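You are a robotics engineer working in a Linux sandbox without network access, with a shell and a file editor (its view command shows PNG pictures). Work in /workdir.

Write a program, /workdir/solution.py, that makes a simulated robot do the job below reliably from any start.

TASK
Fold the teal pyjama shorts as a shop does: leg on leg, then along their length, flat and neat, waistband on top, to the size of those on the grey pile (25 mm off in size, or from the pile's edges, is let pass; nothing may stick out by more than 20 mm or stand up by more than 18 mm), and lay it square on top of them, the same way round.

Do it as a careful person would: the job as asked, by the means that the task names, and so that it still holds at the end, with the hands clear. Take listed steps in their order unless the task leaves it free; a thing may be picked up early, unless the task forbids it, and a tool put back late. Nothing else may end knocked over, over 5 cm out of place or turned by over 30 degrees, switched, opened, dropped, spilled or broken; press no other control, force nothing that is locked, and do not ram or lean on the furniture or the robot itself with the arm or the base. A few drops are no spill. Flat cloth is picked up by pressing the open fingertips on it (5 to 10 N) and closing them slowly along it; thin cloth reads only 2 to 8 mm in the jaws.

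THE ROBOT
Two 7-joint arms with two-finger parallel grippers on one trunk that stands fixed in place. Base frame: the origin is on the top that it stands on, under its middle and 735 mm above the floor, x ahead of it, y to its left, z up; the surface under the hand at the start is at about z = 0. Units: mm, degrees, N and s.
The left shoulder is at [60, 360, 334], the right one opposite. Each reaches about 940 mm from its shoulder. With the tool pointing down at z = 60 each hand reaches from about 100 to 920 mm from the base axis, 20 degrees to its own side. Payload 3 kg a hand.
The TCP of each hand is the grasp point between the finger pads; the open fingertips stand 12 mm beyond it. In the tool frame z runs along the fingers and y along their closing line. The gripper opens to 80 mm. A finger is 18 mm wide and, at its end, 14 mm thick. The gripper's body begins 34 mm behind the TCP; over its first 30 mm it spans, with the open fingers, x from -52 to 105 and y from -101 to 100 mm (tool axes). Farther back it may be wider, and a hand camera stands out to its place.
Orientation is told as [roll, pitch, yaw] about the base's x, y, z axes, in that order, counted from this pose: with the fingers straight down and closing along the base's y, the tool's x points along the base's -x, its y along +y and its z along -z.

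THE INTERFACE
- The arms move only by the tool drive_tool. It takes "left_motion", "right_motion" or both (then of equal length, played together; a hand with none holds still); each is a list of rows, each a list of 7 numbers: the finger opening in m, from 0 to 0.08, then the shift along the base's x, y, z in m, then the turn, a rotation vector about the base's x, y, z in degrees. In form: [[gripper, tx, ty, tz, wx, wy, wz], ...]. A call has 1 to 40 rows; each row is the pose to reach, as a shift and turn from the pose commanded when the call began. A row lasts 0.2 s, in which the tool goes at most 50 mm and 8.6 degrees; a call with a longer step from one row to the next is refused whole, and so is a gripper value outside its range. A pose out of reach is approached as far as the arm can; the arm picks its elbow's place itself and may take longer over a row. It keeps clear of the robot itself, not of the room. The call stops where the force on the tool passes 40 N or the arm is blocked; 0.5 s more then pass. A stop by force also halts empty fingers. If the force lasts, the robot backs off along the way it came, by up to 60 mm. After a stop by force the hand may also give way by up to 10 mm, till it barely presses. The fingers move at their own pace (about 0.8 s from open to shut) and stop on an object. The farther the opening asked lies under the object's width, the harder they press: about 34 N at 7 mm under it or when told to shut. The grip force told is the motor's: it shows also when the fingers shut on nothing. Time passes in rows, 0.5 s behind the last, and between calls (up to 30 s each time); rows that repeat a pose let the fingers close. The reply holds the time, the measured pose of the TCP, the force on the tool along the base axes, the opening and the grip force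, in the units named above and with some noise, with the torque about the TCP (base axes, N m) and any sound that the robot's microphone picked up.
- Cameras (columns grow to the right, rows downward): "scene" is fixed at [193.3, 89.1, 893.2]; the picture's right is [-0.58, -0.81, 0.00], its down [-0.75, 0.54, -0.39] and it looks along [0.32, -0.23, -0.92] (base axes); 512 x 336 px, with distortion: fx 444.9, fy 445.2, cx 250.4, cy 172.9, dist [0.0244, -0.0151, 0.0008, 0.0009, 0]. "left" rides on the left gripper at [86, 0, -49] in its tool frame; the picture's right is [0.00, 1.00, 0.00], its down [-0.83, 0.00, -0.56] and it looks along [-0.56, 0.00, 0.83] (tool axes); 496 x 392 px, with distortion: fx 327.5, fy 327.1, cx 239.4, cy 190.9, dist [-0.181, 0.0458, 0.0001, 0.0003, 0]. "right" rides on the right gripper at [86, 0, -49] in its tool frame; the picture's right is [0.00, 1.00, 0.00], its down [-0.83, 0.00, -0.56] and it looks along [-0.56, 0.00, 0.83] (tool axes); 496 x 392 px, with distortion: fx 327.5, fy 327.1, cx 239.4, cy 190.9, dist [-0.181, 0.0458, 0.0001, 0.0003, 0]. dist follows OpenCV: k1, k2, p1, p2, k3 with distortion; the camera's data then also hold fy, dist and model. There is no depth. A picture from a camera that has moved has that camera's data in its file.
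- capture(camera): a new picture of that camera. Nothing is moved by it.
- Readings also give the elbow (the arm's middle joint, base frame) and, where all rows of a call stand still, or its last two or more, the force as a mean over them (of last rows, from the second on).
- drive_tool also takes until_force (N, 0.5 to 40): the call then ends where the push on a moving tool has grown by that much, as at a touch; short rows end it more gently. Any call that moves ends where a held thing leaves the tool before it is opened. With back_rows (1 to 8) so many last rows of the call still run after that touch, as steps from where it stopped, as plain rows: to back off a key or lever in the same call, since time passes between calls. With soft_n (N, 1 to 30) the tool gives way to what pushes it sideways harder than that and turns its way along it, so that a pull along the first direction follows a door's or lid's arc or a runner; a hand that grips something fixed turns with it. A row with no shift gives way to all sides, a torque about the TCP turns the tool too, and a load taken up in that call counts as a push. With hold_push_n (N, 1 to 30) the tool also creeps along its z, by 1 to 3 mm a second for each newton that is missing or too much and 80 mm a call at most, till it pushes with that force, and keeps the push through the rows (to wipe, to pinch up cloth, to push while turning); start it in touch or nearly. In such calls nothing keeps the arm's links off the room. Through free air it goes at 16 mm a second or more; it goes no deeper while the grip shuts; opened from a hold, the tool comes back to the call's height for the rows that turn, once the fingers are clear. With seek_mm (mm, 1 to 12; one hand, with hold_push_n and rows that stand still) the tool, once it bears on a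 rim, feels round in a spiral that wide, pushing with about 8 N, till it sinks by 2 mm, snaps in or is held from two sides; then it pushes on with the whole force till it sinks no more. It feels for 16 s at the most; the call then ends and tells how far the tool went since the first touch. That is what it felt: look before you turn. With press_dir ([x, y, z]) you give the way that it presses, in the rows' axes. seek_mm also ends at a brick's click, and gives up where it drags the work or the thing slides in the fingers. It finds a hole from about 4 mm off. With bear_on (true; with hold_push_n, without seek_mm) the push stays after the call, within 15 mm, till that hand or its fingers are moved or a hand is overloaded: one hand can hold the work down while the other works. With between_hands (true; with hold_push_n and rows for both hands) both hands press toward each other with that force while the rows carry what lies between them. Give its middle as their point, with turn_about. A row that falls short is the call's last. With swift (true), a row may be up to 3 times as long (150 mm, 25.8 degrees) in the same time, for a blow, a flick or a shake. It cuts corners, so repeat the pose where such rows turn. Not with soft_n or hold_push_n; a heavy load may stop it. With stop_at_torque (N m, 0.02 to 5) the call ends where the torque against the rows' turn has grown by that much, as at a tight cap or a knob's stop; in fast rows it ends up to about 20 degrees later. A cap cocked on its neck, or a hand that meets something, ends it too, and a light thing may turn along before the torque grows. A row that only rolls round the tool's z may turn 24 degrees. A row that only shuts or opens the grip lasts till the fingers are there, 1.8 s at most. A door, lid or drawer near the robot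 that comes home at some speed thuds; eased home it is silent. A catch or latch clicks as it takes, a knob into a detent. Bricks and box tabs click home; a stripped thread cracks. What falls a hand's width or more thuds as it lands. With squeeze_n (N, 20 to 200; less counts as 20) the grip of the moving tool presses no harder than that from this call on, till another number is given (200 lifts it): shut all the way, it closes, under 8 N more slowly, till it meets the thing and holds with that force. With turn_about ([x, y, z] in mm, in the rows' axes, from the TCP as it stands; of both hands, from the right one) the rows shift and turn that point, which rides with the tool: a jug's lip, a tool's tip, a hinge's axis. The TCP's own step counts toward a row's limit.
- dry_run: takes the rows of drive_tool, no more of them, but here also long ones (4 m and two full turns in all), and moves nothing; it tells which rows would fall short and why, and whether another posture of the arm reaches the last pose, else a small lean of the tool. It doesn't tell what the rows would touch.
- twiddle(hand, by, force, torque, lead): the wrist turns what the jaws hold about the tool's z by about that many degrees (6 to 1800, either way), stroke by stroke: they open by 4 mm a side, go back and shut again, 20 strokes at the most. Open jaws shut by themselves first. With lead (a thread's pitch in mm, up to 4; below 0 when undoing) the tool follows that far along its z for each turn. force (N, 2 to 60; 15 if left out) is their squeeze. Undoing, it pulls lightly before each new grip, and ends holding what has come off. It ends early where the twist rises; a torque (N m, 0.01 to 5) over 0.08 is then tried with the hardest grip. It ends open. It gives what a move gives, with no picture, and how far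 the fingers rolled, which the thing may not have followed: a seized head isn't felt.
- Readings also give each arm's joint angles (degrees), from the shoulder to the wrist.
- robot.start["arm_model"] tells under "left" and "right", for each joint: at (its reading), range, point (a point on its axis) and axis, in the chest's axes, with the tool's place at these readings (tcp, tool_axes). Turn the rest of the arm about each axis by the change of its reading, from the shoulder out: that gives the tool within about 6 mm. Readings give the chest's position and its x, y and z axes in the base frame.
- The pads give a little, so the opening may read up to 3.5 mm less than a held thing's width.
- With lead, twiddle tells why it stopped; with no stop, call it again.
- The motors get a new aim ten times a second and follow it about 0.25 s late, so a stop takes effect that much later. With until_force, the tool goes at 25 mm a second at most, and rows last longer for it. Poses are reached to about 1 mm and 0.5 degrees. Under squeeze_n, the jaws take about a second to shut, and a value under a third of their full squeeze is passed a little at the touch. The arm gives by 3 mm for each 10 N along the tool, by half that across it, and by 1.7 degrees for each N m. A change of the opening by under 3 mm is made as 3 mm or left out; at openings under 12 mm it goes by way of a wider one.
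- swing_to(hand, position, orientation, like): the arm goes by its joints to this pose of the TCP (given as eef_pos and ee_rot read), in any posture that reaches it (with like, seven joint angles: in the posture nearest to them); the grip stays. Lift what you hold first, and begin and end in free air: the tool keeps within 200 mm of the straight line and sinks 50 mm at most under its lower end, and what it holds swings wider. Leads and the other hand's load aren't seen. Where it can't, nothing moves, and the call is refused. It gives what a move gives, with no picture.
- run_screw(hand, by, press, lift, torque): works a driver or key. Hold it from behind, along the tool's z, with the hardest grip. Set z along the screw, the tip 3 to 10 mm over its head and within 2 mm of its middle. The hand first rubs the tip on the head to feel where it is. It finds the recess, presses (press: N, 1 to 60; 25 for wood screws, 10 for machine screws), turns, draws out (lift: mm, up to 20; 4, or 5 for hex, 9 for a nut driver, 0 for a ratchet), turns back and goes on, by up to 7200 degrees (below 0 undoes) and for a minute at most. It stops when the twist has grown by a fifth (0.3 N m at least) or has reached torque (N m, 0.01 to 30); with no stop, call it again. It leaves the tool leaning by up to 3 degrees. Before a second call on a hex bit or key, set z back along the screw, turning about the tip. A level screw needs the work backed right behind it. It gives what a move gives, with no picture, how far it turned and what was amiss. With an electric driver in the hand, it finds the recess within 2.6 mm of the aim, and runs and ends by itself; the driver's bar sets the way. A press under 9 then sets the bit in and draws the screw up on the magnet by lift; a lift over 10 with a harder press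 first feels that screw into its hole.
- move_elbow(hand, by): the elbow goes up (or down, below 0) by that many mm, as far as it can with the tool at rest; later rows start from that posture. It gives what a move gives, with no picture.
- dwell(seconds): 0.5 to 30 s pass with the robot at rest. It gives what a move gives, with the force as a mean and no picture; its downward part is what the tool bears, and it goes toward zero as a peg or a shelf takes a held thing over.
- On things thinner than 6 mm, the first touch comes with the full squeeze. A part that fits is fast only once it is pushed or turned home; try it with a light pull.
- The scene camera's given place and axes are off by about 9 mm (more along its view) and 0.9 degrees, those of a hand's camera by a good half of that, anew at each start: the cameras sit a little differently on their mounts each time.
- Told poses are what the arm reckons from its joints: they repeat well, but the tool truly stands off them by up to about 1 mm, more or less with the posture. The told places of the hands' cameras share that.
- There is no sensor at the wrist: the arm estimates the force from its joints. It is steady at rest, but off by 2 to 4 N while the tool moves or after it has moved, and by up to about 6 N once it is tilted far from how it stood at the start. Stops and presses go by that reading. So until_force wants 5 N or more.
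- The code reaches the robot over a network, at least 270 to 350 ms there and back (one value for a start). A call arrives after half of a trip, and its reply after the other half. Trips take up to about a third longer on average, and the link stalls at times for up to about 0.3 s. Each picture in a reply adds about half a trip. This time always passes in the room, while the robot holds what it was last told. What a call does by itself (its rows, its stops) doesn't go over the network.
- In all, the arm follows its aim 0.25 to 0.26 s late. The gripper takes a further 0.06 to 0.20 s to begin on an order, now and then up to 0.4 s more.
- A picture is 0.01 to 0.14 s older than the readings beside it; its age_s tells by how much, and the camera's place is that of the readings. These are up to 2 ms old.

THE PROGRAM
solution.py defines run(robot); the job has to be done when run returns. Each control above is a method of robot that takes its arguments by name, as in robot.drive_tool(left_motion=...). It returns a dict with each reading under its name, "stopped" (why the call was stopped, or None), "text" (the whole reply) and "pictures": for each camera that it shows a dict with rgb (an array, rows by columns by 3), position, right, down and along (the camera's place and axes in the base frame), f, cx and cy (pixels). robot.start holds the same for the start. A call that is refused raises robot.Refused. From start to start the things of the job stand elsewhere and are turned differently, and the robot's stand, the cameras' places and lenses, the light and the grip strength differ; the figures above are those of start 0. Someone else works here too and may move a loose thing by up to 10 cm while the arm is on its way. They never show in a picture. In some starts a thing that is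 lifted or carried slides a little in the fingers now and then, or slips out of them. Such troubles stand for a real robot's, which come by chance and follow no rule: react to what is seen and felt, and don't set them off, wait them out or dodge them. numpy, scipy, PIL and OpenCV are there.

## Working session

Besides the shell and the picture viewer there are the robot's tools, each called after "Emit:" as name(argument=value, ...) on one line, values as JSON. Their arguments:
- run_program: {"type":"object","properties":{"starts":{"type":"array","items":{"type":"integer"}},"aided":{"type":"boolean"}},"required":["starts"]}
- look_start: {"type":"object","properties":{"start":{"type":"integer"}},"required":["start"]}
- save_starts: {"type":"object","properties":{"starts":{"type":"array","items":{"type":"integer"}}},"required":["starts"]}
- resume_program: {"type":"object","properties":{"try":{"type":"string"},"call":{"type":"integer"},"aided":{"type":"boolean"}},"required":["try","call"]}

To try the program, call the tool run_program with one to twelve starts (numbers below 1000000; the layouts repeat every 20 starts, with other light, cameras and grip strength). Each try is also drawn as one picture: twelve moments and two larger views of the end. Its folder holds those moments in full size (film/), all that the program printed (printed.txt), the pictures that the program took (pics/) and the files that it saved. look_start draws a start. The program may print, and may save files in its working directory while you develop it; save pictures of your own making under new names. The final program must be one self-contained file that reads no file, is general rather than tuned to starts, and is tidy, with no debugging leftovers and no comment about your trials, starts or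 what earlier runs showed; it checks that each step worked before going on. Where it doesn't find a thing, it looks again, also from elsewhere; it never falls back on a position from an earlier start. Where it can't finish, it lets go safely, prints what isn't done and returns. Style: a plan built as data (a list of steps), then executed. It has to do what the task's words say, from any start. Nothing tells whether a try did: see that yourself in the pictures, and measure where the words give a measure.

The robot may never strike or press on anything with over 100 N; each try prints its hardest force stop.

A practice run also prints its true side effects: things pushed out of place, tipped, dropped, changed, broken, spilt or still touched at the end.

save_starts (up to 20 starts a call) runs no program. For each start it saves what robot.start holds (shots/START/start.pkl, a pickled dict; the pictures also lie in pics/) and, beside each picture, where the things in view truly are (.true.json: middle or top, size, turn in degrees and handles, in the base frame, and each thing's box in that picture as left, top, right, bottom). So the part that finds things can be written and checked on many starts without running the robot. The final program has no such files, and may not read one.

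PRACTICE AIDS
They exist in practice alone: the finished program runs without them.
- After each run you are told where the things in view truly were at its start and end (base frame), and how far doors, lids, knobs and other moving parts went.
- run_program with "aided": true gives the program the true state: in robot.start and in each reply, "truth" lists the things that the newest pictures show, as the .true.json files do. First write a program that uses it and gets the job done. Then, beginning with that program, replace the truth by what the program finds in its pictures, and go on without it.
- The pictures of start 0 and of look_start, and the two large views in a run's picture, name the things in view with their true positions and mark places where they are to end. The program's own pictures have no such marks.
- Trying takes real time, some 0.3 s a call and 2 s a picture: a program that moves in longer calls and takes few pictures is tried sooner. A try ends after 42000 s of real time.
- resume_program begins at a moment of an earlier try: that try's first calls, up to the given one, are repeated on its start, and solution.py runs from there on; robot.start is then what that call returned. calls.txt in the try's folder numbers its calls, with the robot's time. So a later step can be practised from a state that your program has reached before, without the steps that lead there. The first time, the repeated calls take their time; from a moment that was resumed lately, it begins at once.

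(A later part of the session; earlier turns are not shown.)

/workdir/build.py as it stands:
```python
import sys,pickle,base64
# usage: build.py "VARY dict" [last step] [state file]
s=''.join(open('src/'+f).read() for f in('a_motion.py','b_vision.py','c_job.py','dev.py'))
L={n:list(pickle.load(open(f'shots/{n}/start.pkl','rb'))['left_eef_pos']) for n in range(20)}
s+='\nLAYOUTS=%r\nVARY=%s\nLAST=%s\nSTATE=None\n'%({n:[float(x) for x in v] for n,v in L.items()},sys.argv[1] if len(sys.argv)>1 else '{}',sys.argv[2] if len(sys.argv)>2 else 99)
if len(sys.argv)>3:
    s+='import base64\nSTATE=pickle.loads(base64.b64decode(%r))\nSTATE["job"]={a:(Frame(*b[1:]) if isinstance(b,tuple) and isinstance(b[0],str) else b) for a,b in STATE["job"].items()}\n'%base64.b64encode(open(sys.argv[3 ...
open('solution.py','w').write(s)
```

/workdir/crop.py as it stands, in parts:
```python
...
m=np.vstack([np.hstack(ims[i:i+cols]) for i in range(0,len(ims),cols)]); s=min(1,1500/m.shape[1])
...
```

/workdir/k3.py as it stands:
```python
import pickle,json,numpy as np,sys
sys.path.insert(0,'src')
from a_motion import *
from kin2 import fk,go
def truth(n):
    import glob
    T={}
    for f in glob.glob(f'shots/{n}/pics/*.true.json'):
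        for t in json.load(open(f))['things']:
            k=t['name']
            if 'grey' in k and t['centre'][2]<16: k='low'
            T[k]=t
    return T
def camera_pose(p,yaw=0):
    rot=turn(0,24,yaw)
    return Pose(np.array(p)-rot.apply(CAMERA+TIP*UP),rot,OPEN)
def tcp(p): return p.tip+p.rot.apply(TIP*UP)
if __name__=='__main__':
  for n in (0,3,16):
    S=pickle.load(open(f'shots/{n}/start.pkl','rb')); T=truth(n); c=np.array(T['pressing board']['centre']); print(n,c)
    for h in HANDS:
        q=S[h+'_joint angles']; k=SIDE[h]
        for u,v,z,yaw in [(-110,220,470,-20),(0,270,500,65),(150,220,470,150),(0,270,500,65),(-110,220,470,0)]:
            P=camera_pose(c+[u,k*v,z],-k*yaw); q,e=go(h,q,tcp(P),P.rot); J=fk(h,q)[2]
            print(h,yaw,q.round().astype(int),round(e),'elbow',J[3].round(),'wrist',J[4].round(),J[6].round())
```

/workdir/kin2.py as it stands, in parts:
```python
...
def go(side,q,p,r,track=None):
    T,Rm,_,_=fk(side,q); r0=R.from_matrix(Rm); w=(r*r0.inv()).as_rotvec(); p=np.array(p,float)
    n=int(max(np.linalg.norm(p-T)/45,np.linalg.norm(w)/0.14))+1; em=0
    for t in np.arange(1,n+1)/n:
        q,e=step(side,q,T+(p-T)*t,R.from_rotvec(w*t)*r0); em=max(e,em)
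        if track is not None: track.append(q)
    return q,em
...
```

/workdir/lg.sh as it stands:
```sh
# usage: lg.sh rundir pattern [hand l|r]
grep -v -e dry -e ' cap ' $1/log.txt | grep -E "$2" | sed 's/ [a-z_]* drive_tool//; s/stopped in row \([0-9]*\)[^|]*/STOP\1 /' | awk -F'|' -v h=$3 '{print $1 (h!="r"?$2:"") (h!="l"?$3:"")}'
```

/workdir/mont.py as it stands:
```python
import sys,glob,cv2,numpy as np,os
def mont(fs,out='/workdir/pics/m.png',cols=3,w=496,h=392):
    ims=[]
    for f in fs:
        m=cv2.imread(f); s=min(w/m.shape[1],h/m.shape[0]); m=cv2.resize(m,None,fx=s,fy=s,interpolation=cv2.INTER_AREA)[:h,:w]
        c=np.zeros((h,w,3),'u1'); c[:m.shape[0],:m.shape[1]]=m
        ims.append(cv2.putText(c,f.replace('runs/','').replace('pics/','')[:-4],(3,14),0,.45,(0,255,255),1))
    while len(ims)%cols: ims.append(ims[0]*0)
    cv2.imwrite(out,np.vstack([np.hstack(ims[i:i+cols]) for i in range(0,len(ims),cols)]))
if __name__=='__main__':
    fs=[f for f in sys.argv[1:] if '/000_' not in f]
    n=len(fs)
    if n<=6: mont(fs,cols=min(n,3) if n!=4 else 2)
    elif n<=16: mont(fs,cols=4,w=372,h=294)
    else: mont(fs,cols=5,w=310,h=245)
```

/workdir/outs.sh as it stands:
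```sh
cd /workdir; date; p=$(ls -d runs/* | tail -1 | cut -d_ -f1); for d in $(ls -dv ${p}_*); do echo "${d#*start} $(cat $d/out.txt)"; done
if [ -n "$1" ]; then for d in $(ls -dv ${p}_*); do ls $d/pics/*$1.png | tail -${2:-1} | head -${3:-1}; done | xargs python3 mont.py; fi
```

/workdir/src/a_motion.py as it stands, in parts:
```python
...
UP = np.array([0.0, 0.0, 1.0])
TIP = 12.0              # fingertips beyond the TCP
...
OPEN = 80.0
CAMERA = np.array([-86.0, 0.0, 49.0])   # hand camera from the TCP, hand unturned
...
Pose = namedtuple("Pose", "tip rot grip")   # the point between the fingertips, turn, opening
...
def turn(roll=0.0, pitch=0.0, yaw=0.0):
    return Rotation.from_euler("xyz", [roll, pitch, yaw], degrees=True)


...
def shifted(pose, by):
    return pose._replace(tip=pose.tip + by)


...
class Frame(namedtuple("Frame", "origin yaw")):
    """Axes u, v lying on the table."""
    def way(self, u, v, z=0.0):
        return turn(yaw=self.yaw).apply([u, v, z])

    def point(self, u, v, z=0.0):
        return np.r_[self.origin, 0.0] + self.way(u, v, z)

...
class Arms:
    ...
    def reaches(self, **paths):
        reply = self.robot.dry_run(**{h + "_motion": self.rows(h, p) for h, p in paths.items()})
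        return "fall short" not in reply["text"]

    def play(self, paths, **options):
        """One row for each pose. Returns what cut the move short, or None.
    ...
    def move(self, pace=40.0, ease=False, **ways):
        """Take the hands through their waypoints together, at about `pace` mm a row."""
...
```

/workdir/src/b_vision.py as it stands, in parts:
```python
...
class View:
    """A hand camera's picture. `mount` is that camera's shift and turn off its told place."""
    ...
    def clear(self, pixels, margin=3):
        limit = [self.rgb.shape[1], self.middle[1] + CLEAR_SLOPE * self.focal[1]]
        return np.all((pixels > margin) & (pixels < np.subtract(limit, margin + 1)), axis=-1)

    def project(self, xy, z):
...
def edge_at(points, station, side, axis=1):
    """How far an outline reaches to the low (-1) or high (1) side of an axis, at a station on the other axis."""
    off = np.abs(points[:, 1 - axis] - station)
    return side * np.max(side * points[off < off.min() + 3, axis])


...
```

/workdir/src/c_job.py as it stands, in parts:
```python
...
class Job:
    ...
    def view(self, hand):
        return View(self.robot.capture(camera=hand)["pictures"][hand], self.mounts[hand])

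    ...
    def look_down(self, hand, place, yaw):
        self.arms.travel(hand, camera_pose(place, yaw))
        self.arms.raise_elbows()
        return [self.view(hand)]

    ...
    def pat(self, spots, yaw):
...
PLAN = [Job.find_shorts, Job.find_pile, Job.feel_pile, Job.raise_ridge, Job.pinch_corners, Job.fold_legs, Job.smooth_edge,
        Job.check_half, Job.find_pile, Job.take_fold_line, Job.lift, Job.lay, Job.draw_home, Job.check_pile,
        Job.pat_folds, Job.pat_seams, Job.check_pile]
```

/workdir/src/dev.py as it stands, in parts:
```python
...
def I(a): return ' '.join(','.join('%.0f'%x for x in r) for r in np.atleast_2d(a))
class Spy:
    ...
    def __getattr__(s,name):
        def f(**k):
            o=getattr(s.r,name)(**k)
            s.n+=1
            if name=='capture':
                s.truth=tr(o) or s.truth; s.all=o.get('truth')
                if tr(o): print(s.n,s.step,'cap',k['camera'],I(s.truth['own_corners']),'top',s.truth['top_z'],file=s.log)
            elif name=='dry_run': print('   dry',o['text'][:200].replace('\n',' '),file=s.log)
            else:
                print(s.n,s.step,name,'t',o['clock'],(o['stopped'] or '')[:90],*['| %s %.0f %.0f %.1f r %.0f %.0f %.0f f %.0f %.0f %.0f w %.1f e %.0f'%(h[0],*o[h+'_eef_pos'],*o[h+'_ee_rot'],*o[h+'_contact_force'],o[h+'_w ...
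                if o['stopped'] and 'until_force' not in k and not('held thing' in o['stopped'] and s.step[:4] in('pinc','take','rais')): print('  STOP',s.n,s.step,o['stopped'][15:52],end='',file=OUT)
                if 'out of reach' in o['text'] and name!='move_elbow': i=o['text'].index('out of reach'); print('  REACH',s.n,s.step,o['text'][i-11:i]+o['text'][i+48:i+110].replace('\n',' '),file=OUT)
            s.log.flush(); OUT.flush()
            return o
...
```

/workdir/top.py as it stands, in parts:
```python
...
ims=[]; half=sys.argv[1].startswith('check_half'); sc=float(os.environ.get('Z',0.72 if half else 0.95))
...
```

View /workdir/pics/m.png

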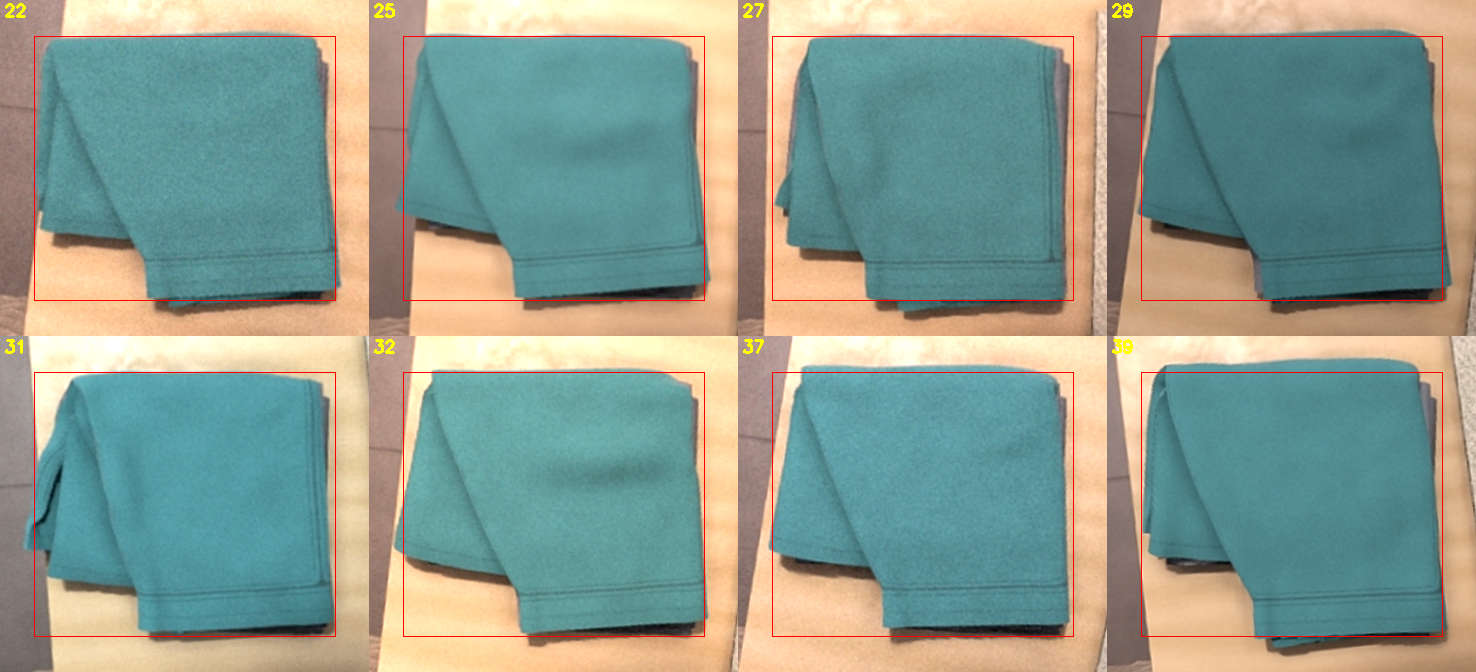

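```bash
cd /workdir && ls runs/033_start29/film runs/033_start29/pics | tr '\n' ' '; cat crop.py; cat $(ls runs/033_start29/pics/*true* 2>/dev/null| tail -1) 2>/dev/null | head -c 1500
```

```text
runs/033_start29/film: 00_0s.png 01_17s.png 02_38s.png 03_52s.png 04_73s.png 05_93s.png 06_115s.png 07_142s.png 08_172s.png 09_196s.png 10_232s.png 11_264s.png  runs/033_start29/pics: 000_left.json 000_left.png 000_right.json 000_right.png 000_scene.json 000_scene.png 002_left.json 002_left.png 003_right.json 003_right.png 006_left.json 006_left.png 007_right.json 007_right.png 009_left.json 009_left.png 010_right.json 010_right.png 014_left.json 014_left.png 024_left.json 024_left.png 039_left.json 039_left.png 040_right.json 040_right.png 066_right.json 066_right.png 069_left.json 069_left.png 073_left.json 073_left.png 076_left.json 076_left.png 077_right.json 077_right.png 087_left.json 087_left.png 091_left.json 091_left.png 108_left.json 108_left.png 112_left.json 112_left.png 120_left.json 120_left.png 155_left.json 155_left.png 176_left.json 176_left.png # usage: crop.py "batch_start,..." "step:idx,..." y0 y1 x0 x1 cols
import sys,glob,cv2,numpy as np
y0,y1,x0,x1,cols=map(int,sys.argv[3:8]); ims=[]
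ds=[d for r in sys.argv[1].split(',') for d in sorted(glob.glob('runs/'+(r.replace('_','_start') if '_' in r else r+'_*')),key=lambda d:int(d.split('start')[1]))]
for d in ds:
    caps=[l.split()[1] for l in open(d+'/log.txt') if ' cap ' in l]
    pics=[f for f in sorted(glob.glob(d+'/pics/*.png')) if '/000_' not in f]
    for st,i in [x.split(':') for x in sys.argv[2].split(',')]:
        c=[f for f,n in zip(pics,caps) if n.startswith(st)]
        try: m=(255*(cv2.imread(c[int(i)])[y0:y1,x0:x1]/255.)**0.7).astype('u1')
        except IndexError: m=np.zeros((y1-y0,x1-x0,3),'u1')
        ims.append(cv2.putText(m,d[5:].replace('start','')+' '+st,(3,12),0,.42,(0,0,255),1))
while len(ims)%cols: ims.append(ims[0]*0)
m=np.vstack([np.hstack(ims[i:i+cols]) for i in range(0,len(ims),cols)]); s=min(1,1500/m.shape[1])
cv2.imwrite('pics/m.png',cv2.resize(m,None,fx=s,fy=s,interpolation=cv2.INTER_AREA))
```

View /workdir/runs/033_start29/film.png

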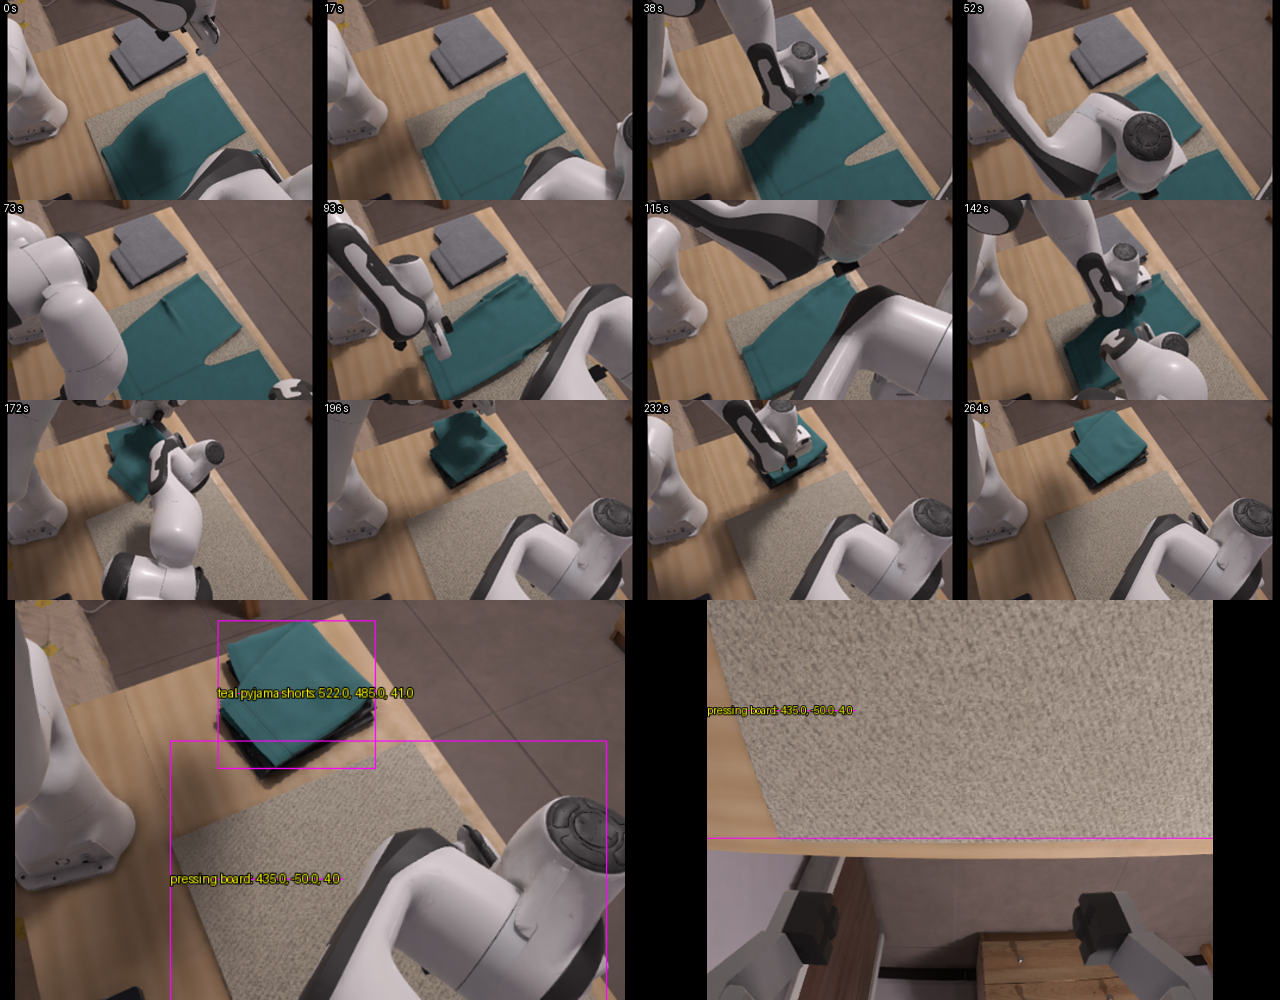

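```bash
cd /workdir && cat > src/x_exp.py <<'E'

def side_pose(place,yaw,pitch=-30):
    rot=turn(0,pitch,yaw); return Pose(place-rot.apply(CAMERA+TIP*UP),rot,OPEN)
def sides(j):
    p=j.pile
    for h,(u,v,z,yaw) in (('right',(140,-270,175,90)),('left',(-190,30,215,22))):
        pose=side_pose(p.point(u,v,z),p.yaw+yaw,-36 if h=='right' else -22); back=j.arms.pose(h)
        if j.arms.reaches(**{h:[pose]}):
            j.arms.move(**{h:pose}); j.view(h); j.arms.move(**{h:back})
        else: print(' noreach',h,end='',file=OUT)
def stereo(j):
    for u,v in ((90,100),(190,100),(190,210),(90,210),(140,155)):
        j.look_down('left',j.pile.point(u,v,330),0)
def grid(j):
    for u in (215,170,125,80,35):
        j.pat([(u,v) for v in np.arange(45,edge_at(j.folded,u,1)-25,45)],0)
        j.arms.move(left=shifted(j.arms.pose('left'),80*UP)); j.view('left'); print(' g',u,j.robot.truth['top_z'],end='',file=OUT)
    j.look_down('left',j.pile.point(140,150,500),0)
PLAN+=[sides,stereo,grid,sides]
E
sed -i "s/'c_job.py','dev.py'/'c_job.py','x_exp.py','dev.py'/" build.py; python3 build.py "{}" 99 runs/033_start29/state16.pkl; tail -2 runs/033_start29/calls.txt | cut -c1-150
```

```text
145 263.4 s drive_tool
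146 263.8 s capture
```

Emit:
resume_program(try="033_start29", call=146, aided=true)

```text
start 29: the program ran to its end; ended at 391 s after 92 calls; force stops 0; side effects: none; picture: runs/034_start29/film.png
truly, at the start (base frame, mm): teal pyjama shorts middle [437.0, -50.0, 10.0], its own corners (two of the hem, then the upper outer ends) [[679.0, -364.0, 13.0], [671.0, 270.0, 13.0], [193.0, 146.0, 14.0], [199.0, -248.0, 18.0]], the middle of its top edge [195.0, -53.0, 9.0], 100% lying open; pressing board middle [435.0, -50.0, 4.0], turned 91.0 degrees; folded grey shorts middle [502.0, 503.0, 24.0], turned 98.0 degrees; folded grey shorts middle [508.0, 500.0, 8.0], turned 96.0 degrees
truly, at the end (base frame, mm): teal pyjama shorts middle [523.0, 486.0, 41.0], its own corners (two of the hem, then the upper outer ends) [[444.0, 624.0, 34.0], [440.0, 652.0, 33.0], [358.0, 500.0, 35.0], [367.0, 510.0, 47.0]], the middle of its top edge [406.0, 318.0, 49.0], 32% lying open; pressing board middle [435.0, -50.0, 4.0], turned 91.0 degrees; folded grey shorts middle [502.0, 503.0, 24.0], turned 98.0 degrees; folded grey shorts middle [508.0, 500.0, 8.0], turned 96.0 degrees
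```

```bash
cd /workdir && bash outs.sh; python3 crop.py 034 "sides:0,sides:1,stereo:4,sides:-2,sides:-1" 0 300 0 496 3
```

```text
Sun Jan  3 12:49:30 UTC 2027
29  noreach left g 215 65.0 g 170 65.0 g 125 65.0 g 80 65.0 g 35 65.0 noreach left
```

View /workdir/pics/m.png

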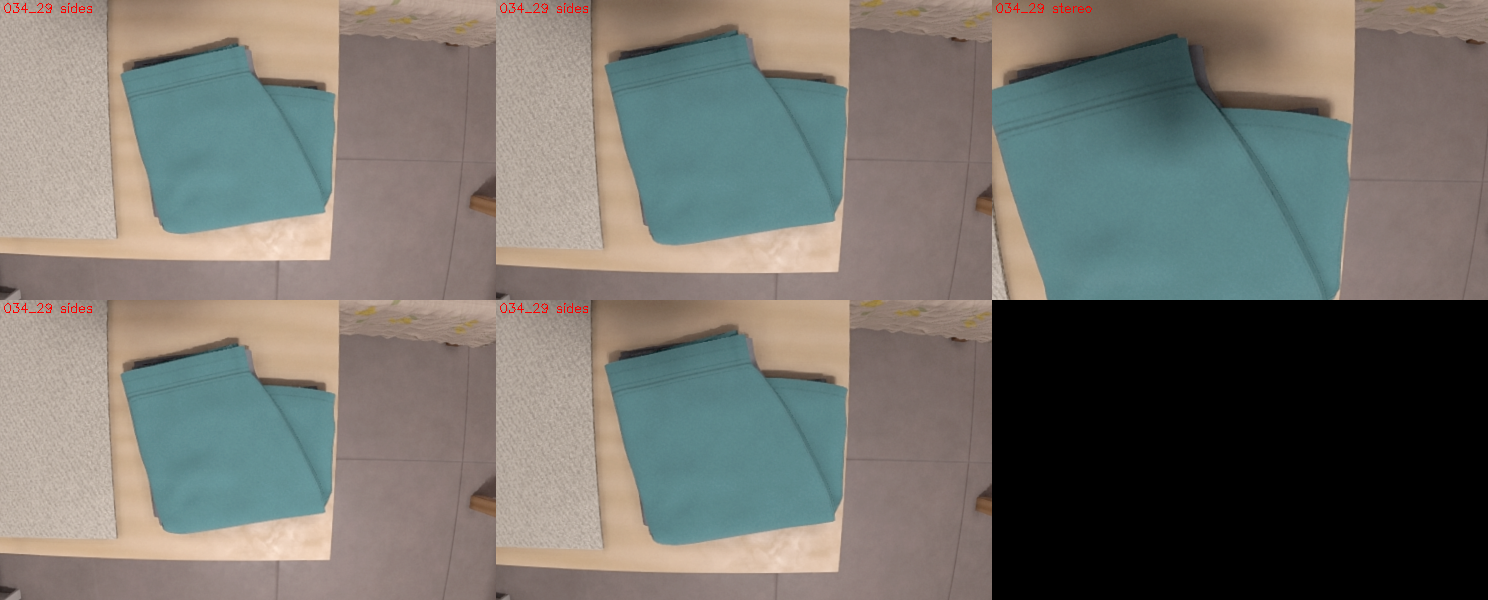

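```bash
cd /workdir && ls runs/034_start29/pics/*.png | sed 's/.*\///' | tr '\n' ' '; grep ' cap ' runs/034_start29/log.txt | cut -c1-25 | tr '\n' ';'; cat mont.py; python3 - <<'E'
import cv2,glob,numpy as np
f=sorted(glob.glob('runs/034_start29/pics/*right.png'))[-2:]
cv2.imwrite('pics/m.png',np.hstack([cv2.resize((255*(cv2.imread(x)[40:280]/255.)**.6).astype('u1'),None,fx=1.5,fy=1.5,interpolation=cv2.INTER_CUBIC) for x in f]))
E
```

```text
177_left.png 180_right.png 186_left.png 189_left.png 192_left.png 195_left.png 198_left.png 214_left.png 229_left.png 244_left.png 259_left.png 267_left.png 271_left.png 274_right.png 3 sides cap right 444,624;8 stereo cap left 444,624;11 stereo cap left 444,62;14 stereo cap left 444,62;17 stereo cap left 444,62;20 stereo cap left 444,62;34 grid cap left 444,624,;48 grid cap left 444,625,;62 grid cap left 444,624,;76 grid cap left 444,624,;84 grid cap left 444,624,;87 grid cap left 444,624,;90 sides cap right 444,62;import sys,glob,cv2,numpy as np,os
def mont(fs,out='/workdir/pics/m.png',cols=3,w=496,h=392):
    ims=[]
    for f in fs:
        m=cv2.imread(f); s=min(w/m.shape[1],h/m.shape[0]); m=cv2.resize(m,None,fx=s,fy=s,interpolation=cv2.INTER_AREA)[:h,:w]
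        c=np.zeros((h,w,3),'u1'); c[:m.shape[0],:m.shape[1]]=m
        ims.append(cv2.putText(c,f.replace('runs/','').replace('pics/','')[:-4],(3,14),0,.45,(0,255,255),1))
    while len(ims)%cols: ims.append(ims[0]*0)
    cv2.imwrite(out,np.vstack([np.hstack(ims[i:i+cols]) for i in range(0,len(ims),cols)]))
if __name__=='__main__':
    fs=[f for f in sys.argv[1:] if '/000_' not in f]
    n=len(fs)
    if n<=6: mont(fs,cols=min(n,3) if n!=4 else 2)
    elif n<=16: mont(fs,cols=4,w=372,h=294)
    else: mont(fs,cols=5,w=310,h=245)
```

View /workdir/pics/m.png

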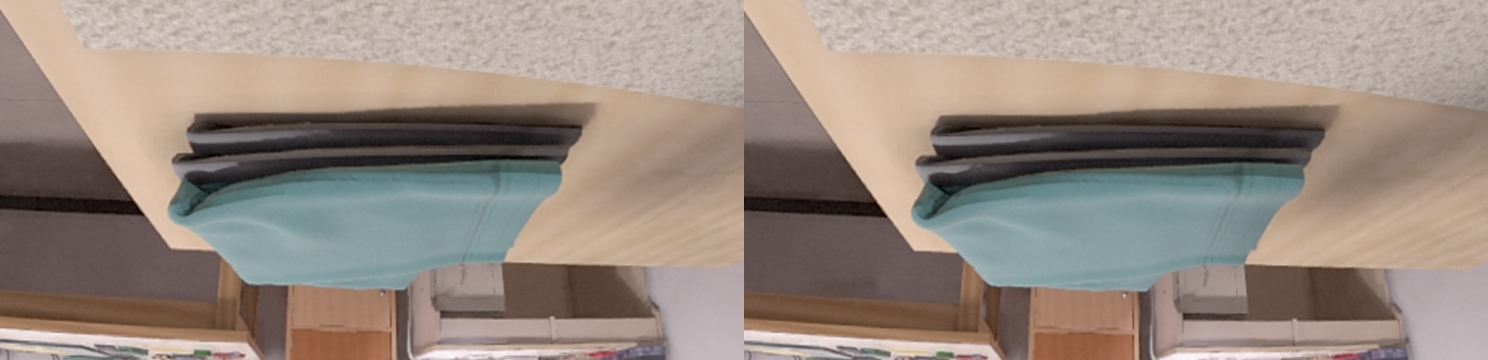

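```bash
cd /workdir && sed -i "s/if '\/000_' not in f\]$/if '\/000_' not in f][-len(caps):]/" crop.py top.py && sed -i "s/if tr(o): print(s.n,s.step,'cap',k\['camera'\],I(s.truth\['own_corners'\]),'top',s.truth\['top_z'\],file=s.log)/print(s.n,s.step,'cap',k['camera'],*((I(s.truth['own_corners']),'top',s.truth['top_z']) if tr(o) else ()),file=s.log)/" src/dev.py && cat > src/x_exp.py <<'E'

def side_pose(place,yaw,pitch=-30):
    rot=turn(0,pitch,yaw); return Pose(place-rot.apply(CAMERA+TIP*UP),rot,OPEN)
def park(j):
    p=j.pile
    j.arms.move(right=side_pose(p.point(150,-290,130),p.yaw+68,-36)); j.view('right')
def top(j,s):
    j.view('right'); print('',s,j.robot.truth['top_z'],end='',file=OUT)
def corner(j):
    a,p=j.arms,j.pile
    c=j.folded[np.argmax(j.folded@[1,-1])]; print(' c',I(c),end='',file=OUT)
    rot=turn(yaw=p.yaw-45)
    P=lambda d,z:Pose(p.point(*(c+np.array([-d,d])*.707),j.pile_z+z),rot,0)
    a.move(left=P(10,80)); j.view('left')
    for d in (20,10,3):
        a.move(left=P(d,55)); a.play({'left':[P(d,z) for z in (30,18,12,9,7,7,7)]}); top(j,'in%d'%d); print(' f%.0f'%a.now['left_contact_force'][2],end='',file=OUT)
        a.move(left=P(d,80)); top(j,'out')
    j.view('left')
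    a.move(pace=10,left=[P(70,40),P(70,13),P(-25,13),P(-25,60)]); a.move(left=P(10,80)); top(j,'stroke');j.view('left')
PLAN+=[park,corner]
E
python3 build.py "{}" 99 runs/033_start29/state16.pkl; cat > seq.py <<'E'
# usage: seq.py run "l:y0,y1,x0,x1" "r:y0,y1,x0,x1" cols [first]
import sys,glob,cv2,numpy as np
d=glob.glob('runs/'+sys.argv[1]+'*')[0]; B={a[0]:list(map(int,a[2:].split(','))) for a in sys.argv[2:4]}; cols=int(sys.argv[4]); w=1500//cols; ims=[]
for f in sorted(glob.glob(d+'/pics/*.png'))[int(sys.argv[5]) if len(sys.argv)>5 else 1:]:
    y0,y1,x0,x1=B[f.split('_')[-1][0]]; m=(255*(cv2.imread(f)[y0:y1,x0:x1][::-1,::-1]/255.)**.65).astype('u1')
    h=ims[0].shape[0] if ims else w*(y1-y0)//(x1-x0)
    ims.append(cv2.putText(cv2.resize(m,(w,h),interpolation=cv2.INTER_CUBIC),f.split('/')[-1][:5],(3,14),0,.5,(0,0,255),1))
while len(ims)%cols: ims.append(ims[0]*0)
cv2.imwrite('pics/m.png',np.vstack([np.hstack(ims[i:i+cols]) for i in range(0,len(ims),cols)]))
E
```

```text
(no output)
```

Emit:
resume_program(try="033_start29", call=146, aided=true)

```text
start 29: the program ran to its end; ended at 299 s after 24 calls; force stops 0; side effects: none; picture: runs/035_start29/film.png
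truly, at the start (base frame, mm): teal pyjama shorts middle [437.0, -50.0, 10.0], its own corners (two of the hem, then the upper outer ends) [[679.0, -364.0, 13.0], [671.0, 270.0, 13.0], [193.0, 146.0, 14.0], [199.0, -248.0, 18.0]], the middle of its top edge [195.0, -53.0, 9.0], 100% lying open; pressing board middle [435.0, -50.0, 4.0], turned 91.0 degrees; folded grey shorts middle [502.0, 503.0, 24.0], turned 98.0 degrees; folded grey shorts middle [508.0, 500.0, 8.0], turned 96.0 degrees
truly, at the end (base frame, mm): teal pyjama shorts middle [533.0, 476.0, 41.0], its own corners (two of the hem, then the upper outer ends) [[444.0, 623.0, 35.0], [444.0, 648.0, 38.0], [368.0, 490.0, 36.0], [391.0, 481.0, 68.0]], the middle of its top edge [421.0, 302.0, 38.0], 32% lying open; folded grey shorts middle [502.0, 503.0, 24.0], turned 98.0 degrees; folded grey shorts middle [508.0, 500.0, 8.0], turned 96.0 degrees; pressing board middle [435.0, -50.0, 4.0], turned 91.0 degrees
```

```bash
cd /workdir && bash outs.sh; python3 seq.py 035 l:20,245,90,390 r:110,260,140,340 4
```

```text
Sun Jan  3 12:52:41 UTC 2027
29  c 273,20 in20 57.0 f8 out 61.0 in10 57.0 f12 out 60.0 in3 57.0 f10 out 61.0 stroke 68.0
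```

View /workdir/pics/m.png

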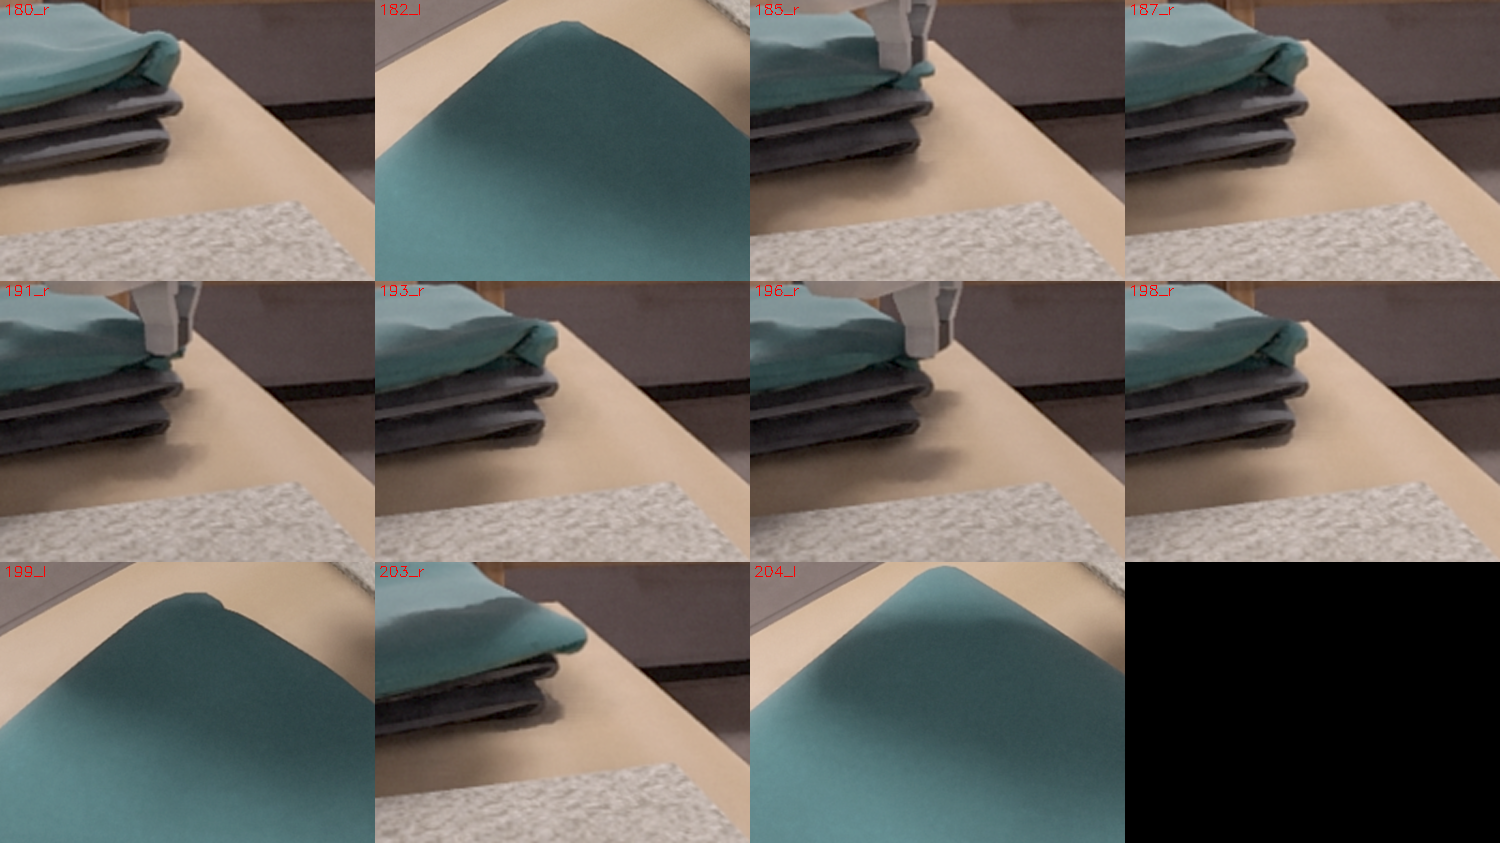

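```bash
cd /workdir && cat > st.py <<'E'
import sys,glob,os,pickle,json
exec(open('src/a_motion.py').read()+open('src/b_vision.py').read())
def load(f):
    d=json.load(open(f[:-4]+'.json')); d['rgb']=cv2.imread(f)[...,::-1]; return d
def hmap(fs,J):
    F=Frame(*J['pile'][1:]); vs=[View(load(f),J['mounts'][f.split('_')[-1][:-4]]) for f in fs]
    G=[]
    for f in fs:
        g=np.log(cv2.imread(f).astype('f4').sum(-1)+10); G.append(np.clip(cv2.GaussianBlur(g,(0,0),.9)-cv2.GaussianBlur(g,(0,0),3),-.03,.03))
    U,V=np.meshgrid(np.arange(310,-30,-1.),np.arange(340,-30,-1.),indexing='ij'); xy=F.origin+U[...,None]*F.way(1,0)[:2]+V[...,None]*F.way(0,1)[:2]
    Z=np.arange(26,80,1.5); C=[]
    for z in Z:
        P=[v.project(xy,z) for v in vs]; W=np.array([v.clear(p) for v,p in zip(vs,P)]); A=np.array([cv2.remap(g,p.astype('f4'),None,1) for g,p in zip(G,P)])*W
        n=W.sum(0); b=lambda a:cv2.GaussianBlur(a.astype('f4'),(0,0),7)
        C.append(b(A.sum(0)**2-(A**2).sum(0))/(b((A**2).sum(0)*np.maximum(n-1,1))+1e-9))
    C=np.array(C); return Z[C.argmax(0)],C.max(0)
if __name__=='__main__':
    J=pickle.load(open('runs/033_start29/state16.pkl','rb'))['job']
    H,c=hmap(['runs/034_start29/pics/%d_left.png'%n for n in(186,189,192,195,198)],J)
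    cv2.imwrite('pics/m.png',np.hstack([cv2.applyColorMap(np.clip((H-30)*6.4,0,255).astype('u1'),cv2.COLORMAP_JET),cv2.cvtColor(np.clip(c*255,0,255).astype('u1'),8)])); print(H[40:310:30,60:340:30].astype(int))
E
python3 st.py
```

```text
[[32 50 50 50 51 53 54 57 57 56]
 [50 51 50 51 51 51 53 56 60 45]
 [50 54 51 50 51 51 53 54 57 47]
 [50 53 51 51 51 53 56 57 54 48]
 [48 51 54 51 50 51 51 51 51 47]
 [48 47 53 51 51 51 51 50 50 47]
 [45 44 53 51 51 51 50 50 48 50]
 [26 26 35 41 48 48 48 47 48 53]
 [56 26 26 42 48 48 48 47 48 54]]
```

View /workdir/pics/m.png

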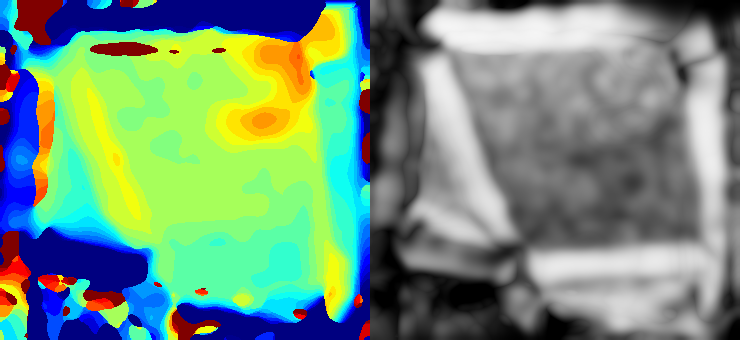

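```bash
cd /workdir && sh lg.sh runs/033_start22 'raise' l | sed -n 3,9p; grep -h "^2[23] .*stopped" runs/033_start22/log.txt | cut -c1-140;  sh lg.sh runs/033_start27 'raise' l | sed -n 3,9p; sh lg.sh runs/033_start29 'raise' l | sed -n 3,7p
```

```text
20 t 33.5   l 458 216 29.5 r 0 -0 -86 f 0 2 -1 w 70.1 e 293 
21 t 36.6 STOP11  l 458 216 22.1 r 0 -0 -86 f -2 2 -0 w 70.1 e 291 
22 t 38.1 STOP4  l 458 215 23.0 r 0 -0 -86 f 0 1 2 w 70.1 e 292 
23 t 43.3 STOP13  l 458 215 22.4 r 0 -0 -86 f -0 -0 1 w 18.2 e 292 
24 t 50.3   l 461 215 26.3 r 1 -0 -85 f 3 -2 15 w 4.2 e 292 
25 t 52.1   l 458 216 31.4 r 0 -0 -86 f -3 -1 2 w 2.9 e 296 
26 t 53.5   l 461 214 40.8 r 1 -0 -85 f -2 -0 -1 w 23.7 e 296 
22 raise_ridge drive_tool t 38.1 stopped in row 4 (left hand): the force on the tool passed its limit at 69 N (the readings | l 458 215 23.0
23 raise_ridge drive_tool t 43.3 stopped in row 13 (left hand): the held thing left the tool; the commanded pose is now the | l 458 215 22.4
20 t 36.4   l 456 241 29.9 r 0 -0 -90 f 0 -0 -0 w 70.0 e 304 
21 t 39.6 STOP12  l 456 241 22.3 r 0 -0 -90 f 0 0 2 w 70.0 e 302 
22 t 42.7 STOP8  l 456 241 22.6 r 0 -0 -90 f -1 -0 2 w 54.4 e 303 
23 t 47.1 STOP12  l 456 241 22.1 r 0 -0 -90 f -0 -1 5 w 7.8 e 303 
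24 t 49.0   l 456 241 32.7 r 0 -0 -90 f 0 0 0 w 7.6 e 306 
25 t 50.3   l 455 241 37.0 r 0 -0 -90 f -0 -0 -1 w 23.6 e 308 
26 t 51.8   l 456 241 107.8 r 0 -0 -90 f 1 -0 -1 w 23.6 e 328 
20 t 34.5   l 466 225 28.8 r 0 -0 -89 f 2 -1 -0 w 70.1 e 293 
21 t 37.5 STOP11  l 466 225 22.1 r 0 -0 -89 f 0 0 0 w 70.0 e 292 
22 t 44.0   l 468 224 22.0 r 0 -0 -89 f 4 -1 9 w 10.5 e 292 
23 t 45.9   l 466 225 31.0 r 0 -0 -89 f -0 -2 1 w 3.8 e 295 
24 t 47.4   l 467 225 35.9 r 0 -0 -89 f 1 -1 -1 w 23.8 e 297 
```

```bash
cd /workdir && grep -H "passed its limit" runs/*/log.txt | sed -E 's/runs\/([0-9]+)_start([0-9]+)\/log.txt:([0-9]+) ([a-z_]+).*row ([0-9]+) \((.).*limit at ([0-9]+).*/\1_\2 \4 r\5\6 \7/' | cut -c1-40 | tr '\n' ';'; echo; grep -h -c . runs/033_start22/printed.txt; for s in 22 25 27 29 31 32 37 39; do sh lg.sh runs/033_start$s 'take' l | tail -3 | cut -c1-70| awk '{printf "%s | ", $0}' | sed -E 's/ t [0-9.]+//g; s/ r -?[0-9]+ -?[0-9]+ -?[0-9]+//g; s/ e [0-9]+//g; s/  +/ /g'; echo; done
```

```text
021_0 find_pile r10l 43;022_8 pinch_corners r4r 40;025_0 take_fold_line r4l 40;025_10 take_fold_line r5r 40;025_10 lay r25l 40;026_0 pinch_corners r6r 40;026_16 take_fold_line r5r 40;026_8 take_fold_line r5r 40;027_0 take_fold_line r5r 40;028_10 take_fold_line r3r 40;029_3 raise_ridge r4l 50;029_3 pinch_corners r4r 40;032_22 pinch_corners r5r 40;032_24 raise_ridge r11l 51;032_27 raise_ridge r13l 49;032_32 pinch_corners r6r 40;033_22 raise_ridge r4l 69;033_25 take_fold_line r14r 40;033_27 raise_ridge r8l 53;033_27 raise_ridge r12l 46;033_31 take_fold_line r13r 40;
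0
73 STOP8 l 459 208 25.1 f -1 1 3 w 59.8 | 74 l 459 209 23.7 f -1 0 8 w 7.0 | 75 l 436 211 68.1 f -0 1 -2 w 6.7 | 
67 STOP8 l 499 238 24.7 f -0 -1 6 w 58.9 | 68 l 500 238 24.2 f 1 -1 8 w 7.6 | 69 l 477 241 70.3 f 0 -1 -0 w 7.4 | 
67 STOP8 l 457 236 25.0 f 0 1 3 w 59.7 | 68 l 457 236 24.2 f 0 -1 7 w 5.0 | 69 l 435 239 69.2 f 1 -0 -1 w 4.8 | 
64 STOP8 l 467 219 25.1 f 0 1 2 w 58.7 | 65 l 468 218 24.5 f 4 -0 6 w 8.3 | 66 l 446 222 68.5 f 1 -2 -2 w 7.3 | 
66 STOP6 l 486 222 26.6 f -1 2 3 w 59.0 | 67 l 487 222 26.2 f 3 1 6 w 7.4 | 68 l 464 224 68.7 f 2 -0 -1 w 7.2 | 
66 STOP9 l 489 208 25.0 f -0 -0 3 w 59.0 | 67 l 491 207 26.3 f 2 -1 9 w 8.6 | 68 l 466 211 68.2 f 1 -1 -1 w 7.6 | 
67 STOP12 l 502 198 24.9 f 0 -1 3 w 30.4 | 68 l 501 198 25.7 f -2 -2 8 w 9.6 | 69 l 481 203 69.5 f 1 -1 -0 w 9.0 | 
66 STOP13 l 474 226 24.7 f -1 0 3 w 27.5 | 67 l 474 225 24.8 f -0 2 8 w 6.6 | 68 l 453 228 69.2 f 0 -0 -0 w 6.2 | 
```

```bash
cd /workdir && python3 crop.py 033 "take:-1" 40 300 90 390 8; cp pics/m.png pics/m1.png; B=033 Z=0.49 python3 top.py check_half 0; python3 -c "
import cv2,numpy as np
a,b=cv2.imread('pics/m.png'),cv2.imread('pics/m1.png'); w=max(a.shape[1],b.shape[1])
cv2.imwrite('pics/m.png',np.vstack([np.pad(x,((0,0),(0,w-x.shape[1]),(0,0))) for x in(a,b)]))"
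```

```text
(no output)
```

View /workdir/pics/m.png

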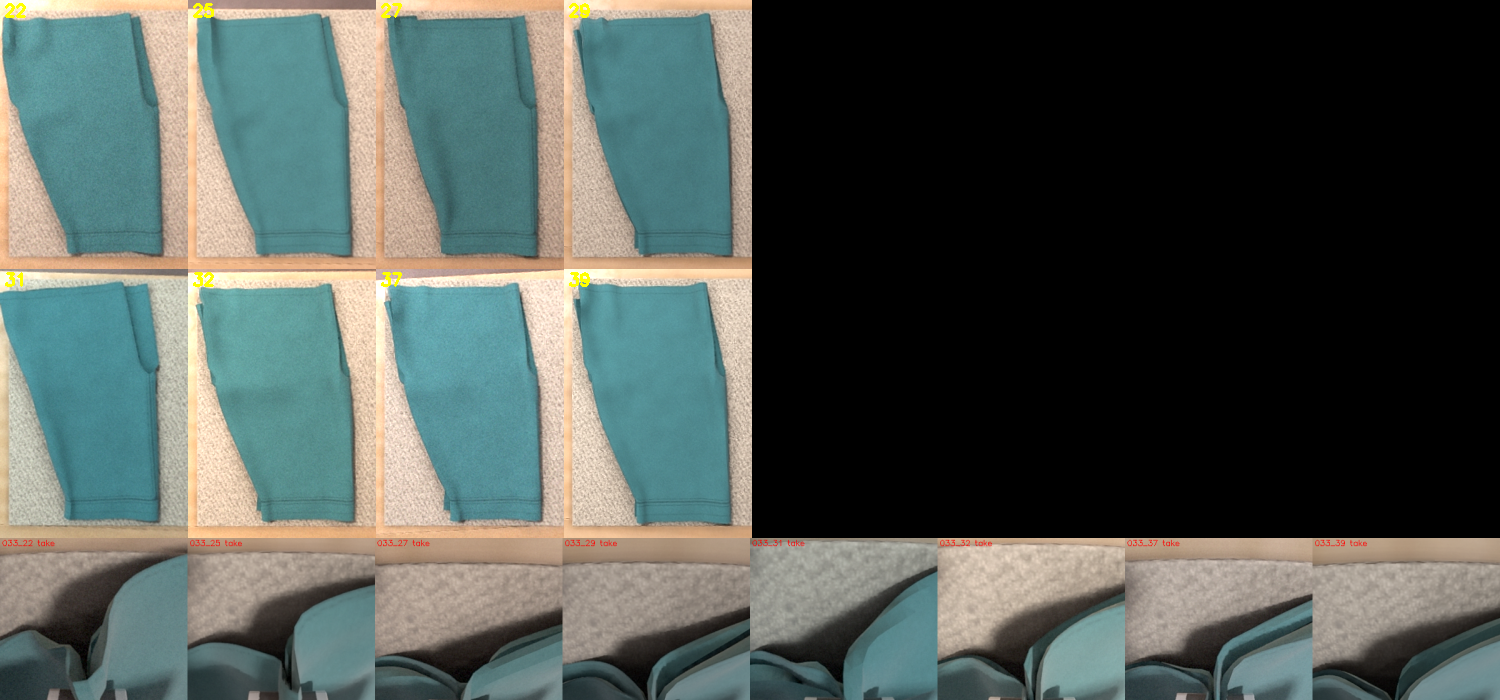

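```bash
cd /workdir && cat > k4.py <<'E'
exec(open('src/a_motion.py').read())
from kin2 import fk,go
from k3 import truth
for r,p,y in((35,0,0),(35,-15,0),(35,-25,0),(35,0,-20),(35,0,-35),(42,0,0),(42,-15,0),(42,0,-25),(42,-15,-15),(45,-25,0)):
    D=[]
    for n in(0,2,3,5,8,9,10,11,14):
        g=truth(n)['folded grey shorts']; G=Frame(np.array(g['centre'][:2]),g['yaw']-90.); G=G._replace(origin=G.point(-139,-158)[:2])
        q=np.array([45,30,0,90,0,55,45.]); rot=turn(r,p,G.yaw+y)
        for s in range(160,-40,-4):
            q,e=go('right',q,G.point(243-(s-8)*.72,44-(s-8)*.69,52.5)+rot.apply(12*UP),rot)
            if e>2: break
        D.append(s+4)
    low=min(rot.apply([x,yy,z])[2] for x,yy,z in[(a,b,46) for a in(-25,25) for b in(-100,100)]+[(-105,b,58) for b in(-25,25)])
    print(r,p,y,D,'low %.0f'%(52.5+low))
E
python3 k4.py; sh lg.sh runs/033_start29 'lay|draw' r | cut -c1-75
```

```text
35 0 0 [72, 88, 64, 88, 20, 80, 96, 56, 96] low 33
35 -15 0 [48, 64, 40, 68, 0, 60, 72, 40, 76] low 27
35 -25 0 [40, 56, 32, 56, -8, 48, 60, 32, 68] low 24
35 0 -20 [52, 68, 44, 72, 4, 64, 76, 44, 80] low 33
35 0 -35 [48, 64, 40, 64, 0, 56, 68, 40, 76] low 33
42 0 0 [64, 80, 56, 76, 12, 72, 88, 48, 88] low 20
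42 -15 0 [44, 60, 36, 60, -4, 56, 68, 36, 72] low 14
42 0 -25 [40, 56, 32, 60, -8, 52, 64, 32, 68] low 20
42 -15 -15 [36, 52, 28, 56, -8, 48, 60, 32, 68] low 14
45 -25 0 [36, 52, 28, 56, -12, 48, 56, 28, 64] low 7
83 t 162.4   r 307 297 333.4 r 35 0 7 f -0 1 -4 w 4.2 e -218
84 lay dwell t 164.4   r 306 297 332.9 r 35 0 7 f 0 0 -4 w 4.2 e -217
85 t 170.3   r 572 333 62.8 r 35 -0 8 f 0 1 -1 w 4.1 e -116
87 t 172.5   r 575 321 66.8 r 35 0 8 f 0 1 -2 w 35.8 e -122
88 t 174.2   r 580 268 104.6 r 35 0 8 f 0 1 -4 w 35.8 e -154
90 t 177.5   r 580 268 104.9 r 35 0 8 f 1 1 -4 w 35.8 e -153
91 t 178.9   r 580 268 104.8 r 35 0 8 f 0 1 -4 w 35.8 e -153
92 t 180.7   r 580 268 104.8 r 35 0 8 f 1 1 -4 w 35.8 e -153
93 t 184.0   r 498 -150 261.5 r 0 -0 0 f -0 -0 -1 w 80.0 e -340
```

```bash
cd /workdir && python3 crop.py 033 "draw:0" 0 392 0 496 8; cp pics/m.png pics/m1.png; B=033 Z=0.95 python3 top.py check_pile 0; cat > vs.py <<'E'
import cv2,numpy as np,sys
A=[cv2.imread('pics/%s.png'%n) for n in sys.argv[1:]]; w=max(a.shape[1] for a in A)
cv2.imwrite('pics/m.png',np.vstack([np.pad(x,((0,0),(0,w-x.shape[1]),(0,0))) for x in A]))
E
python3 vs.py m m1
```

```text
(no output)
```

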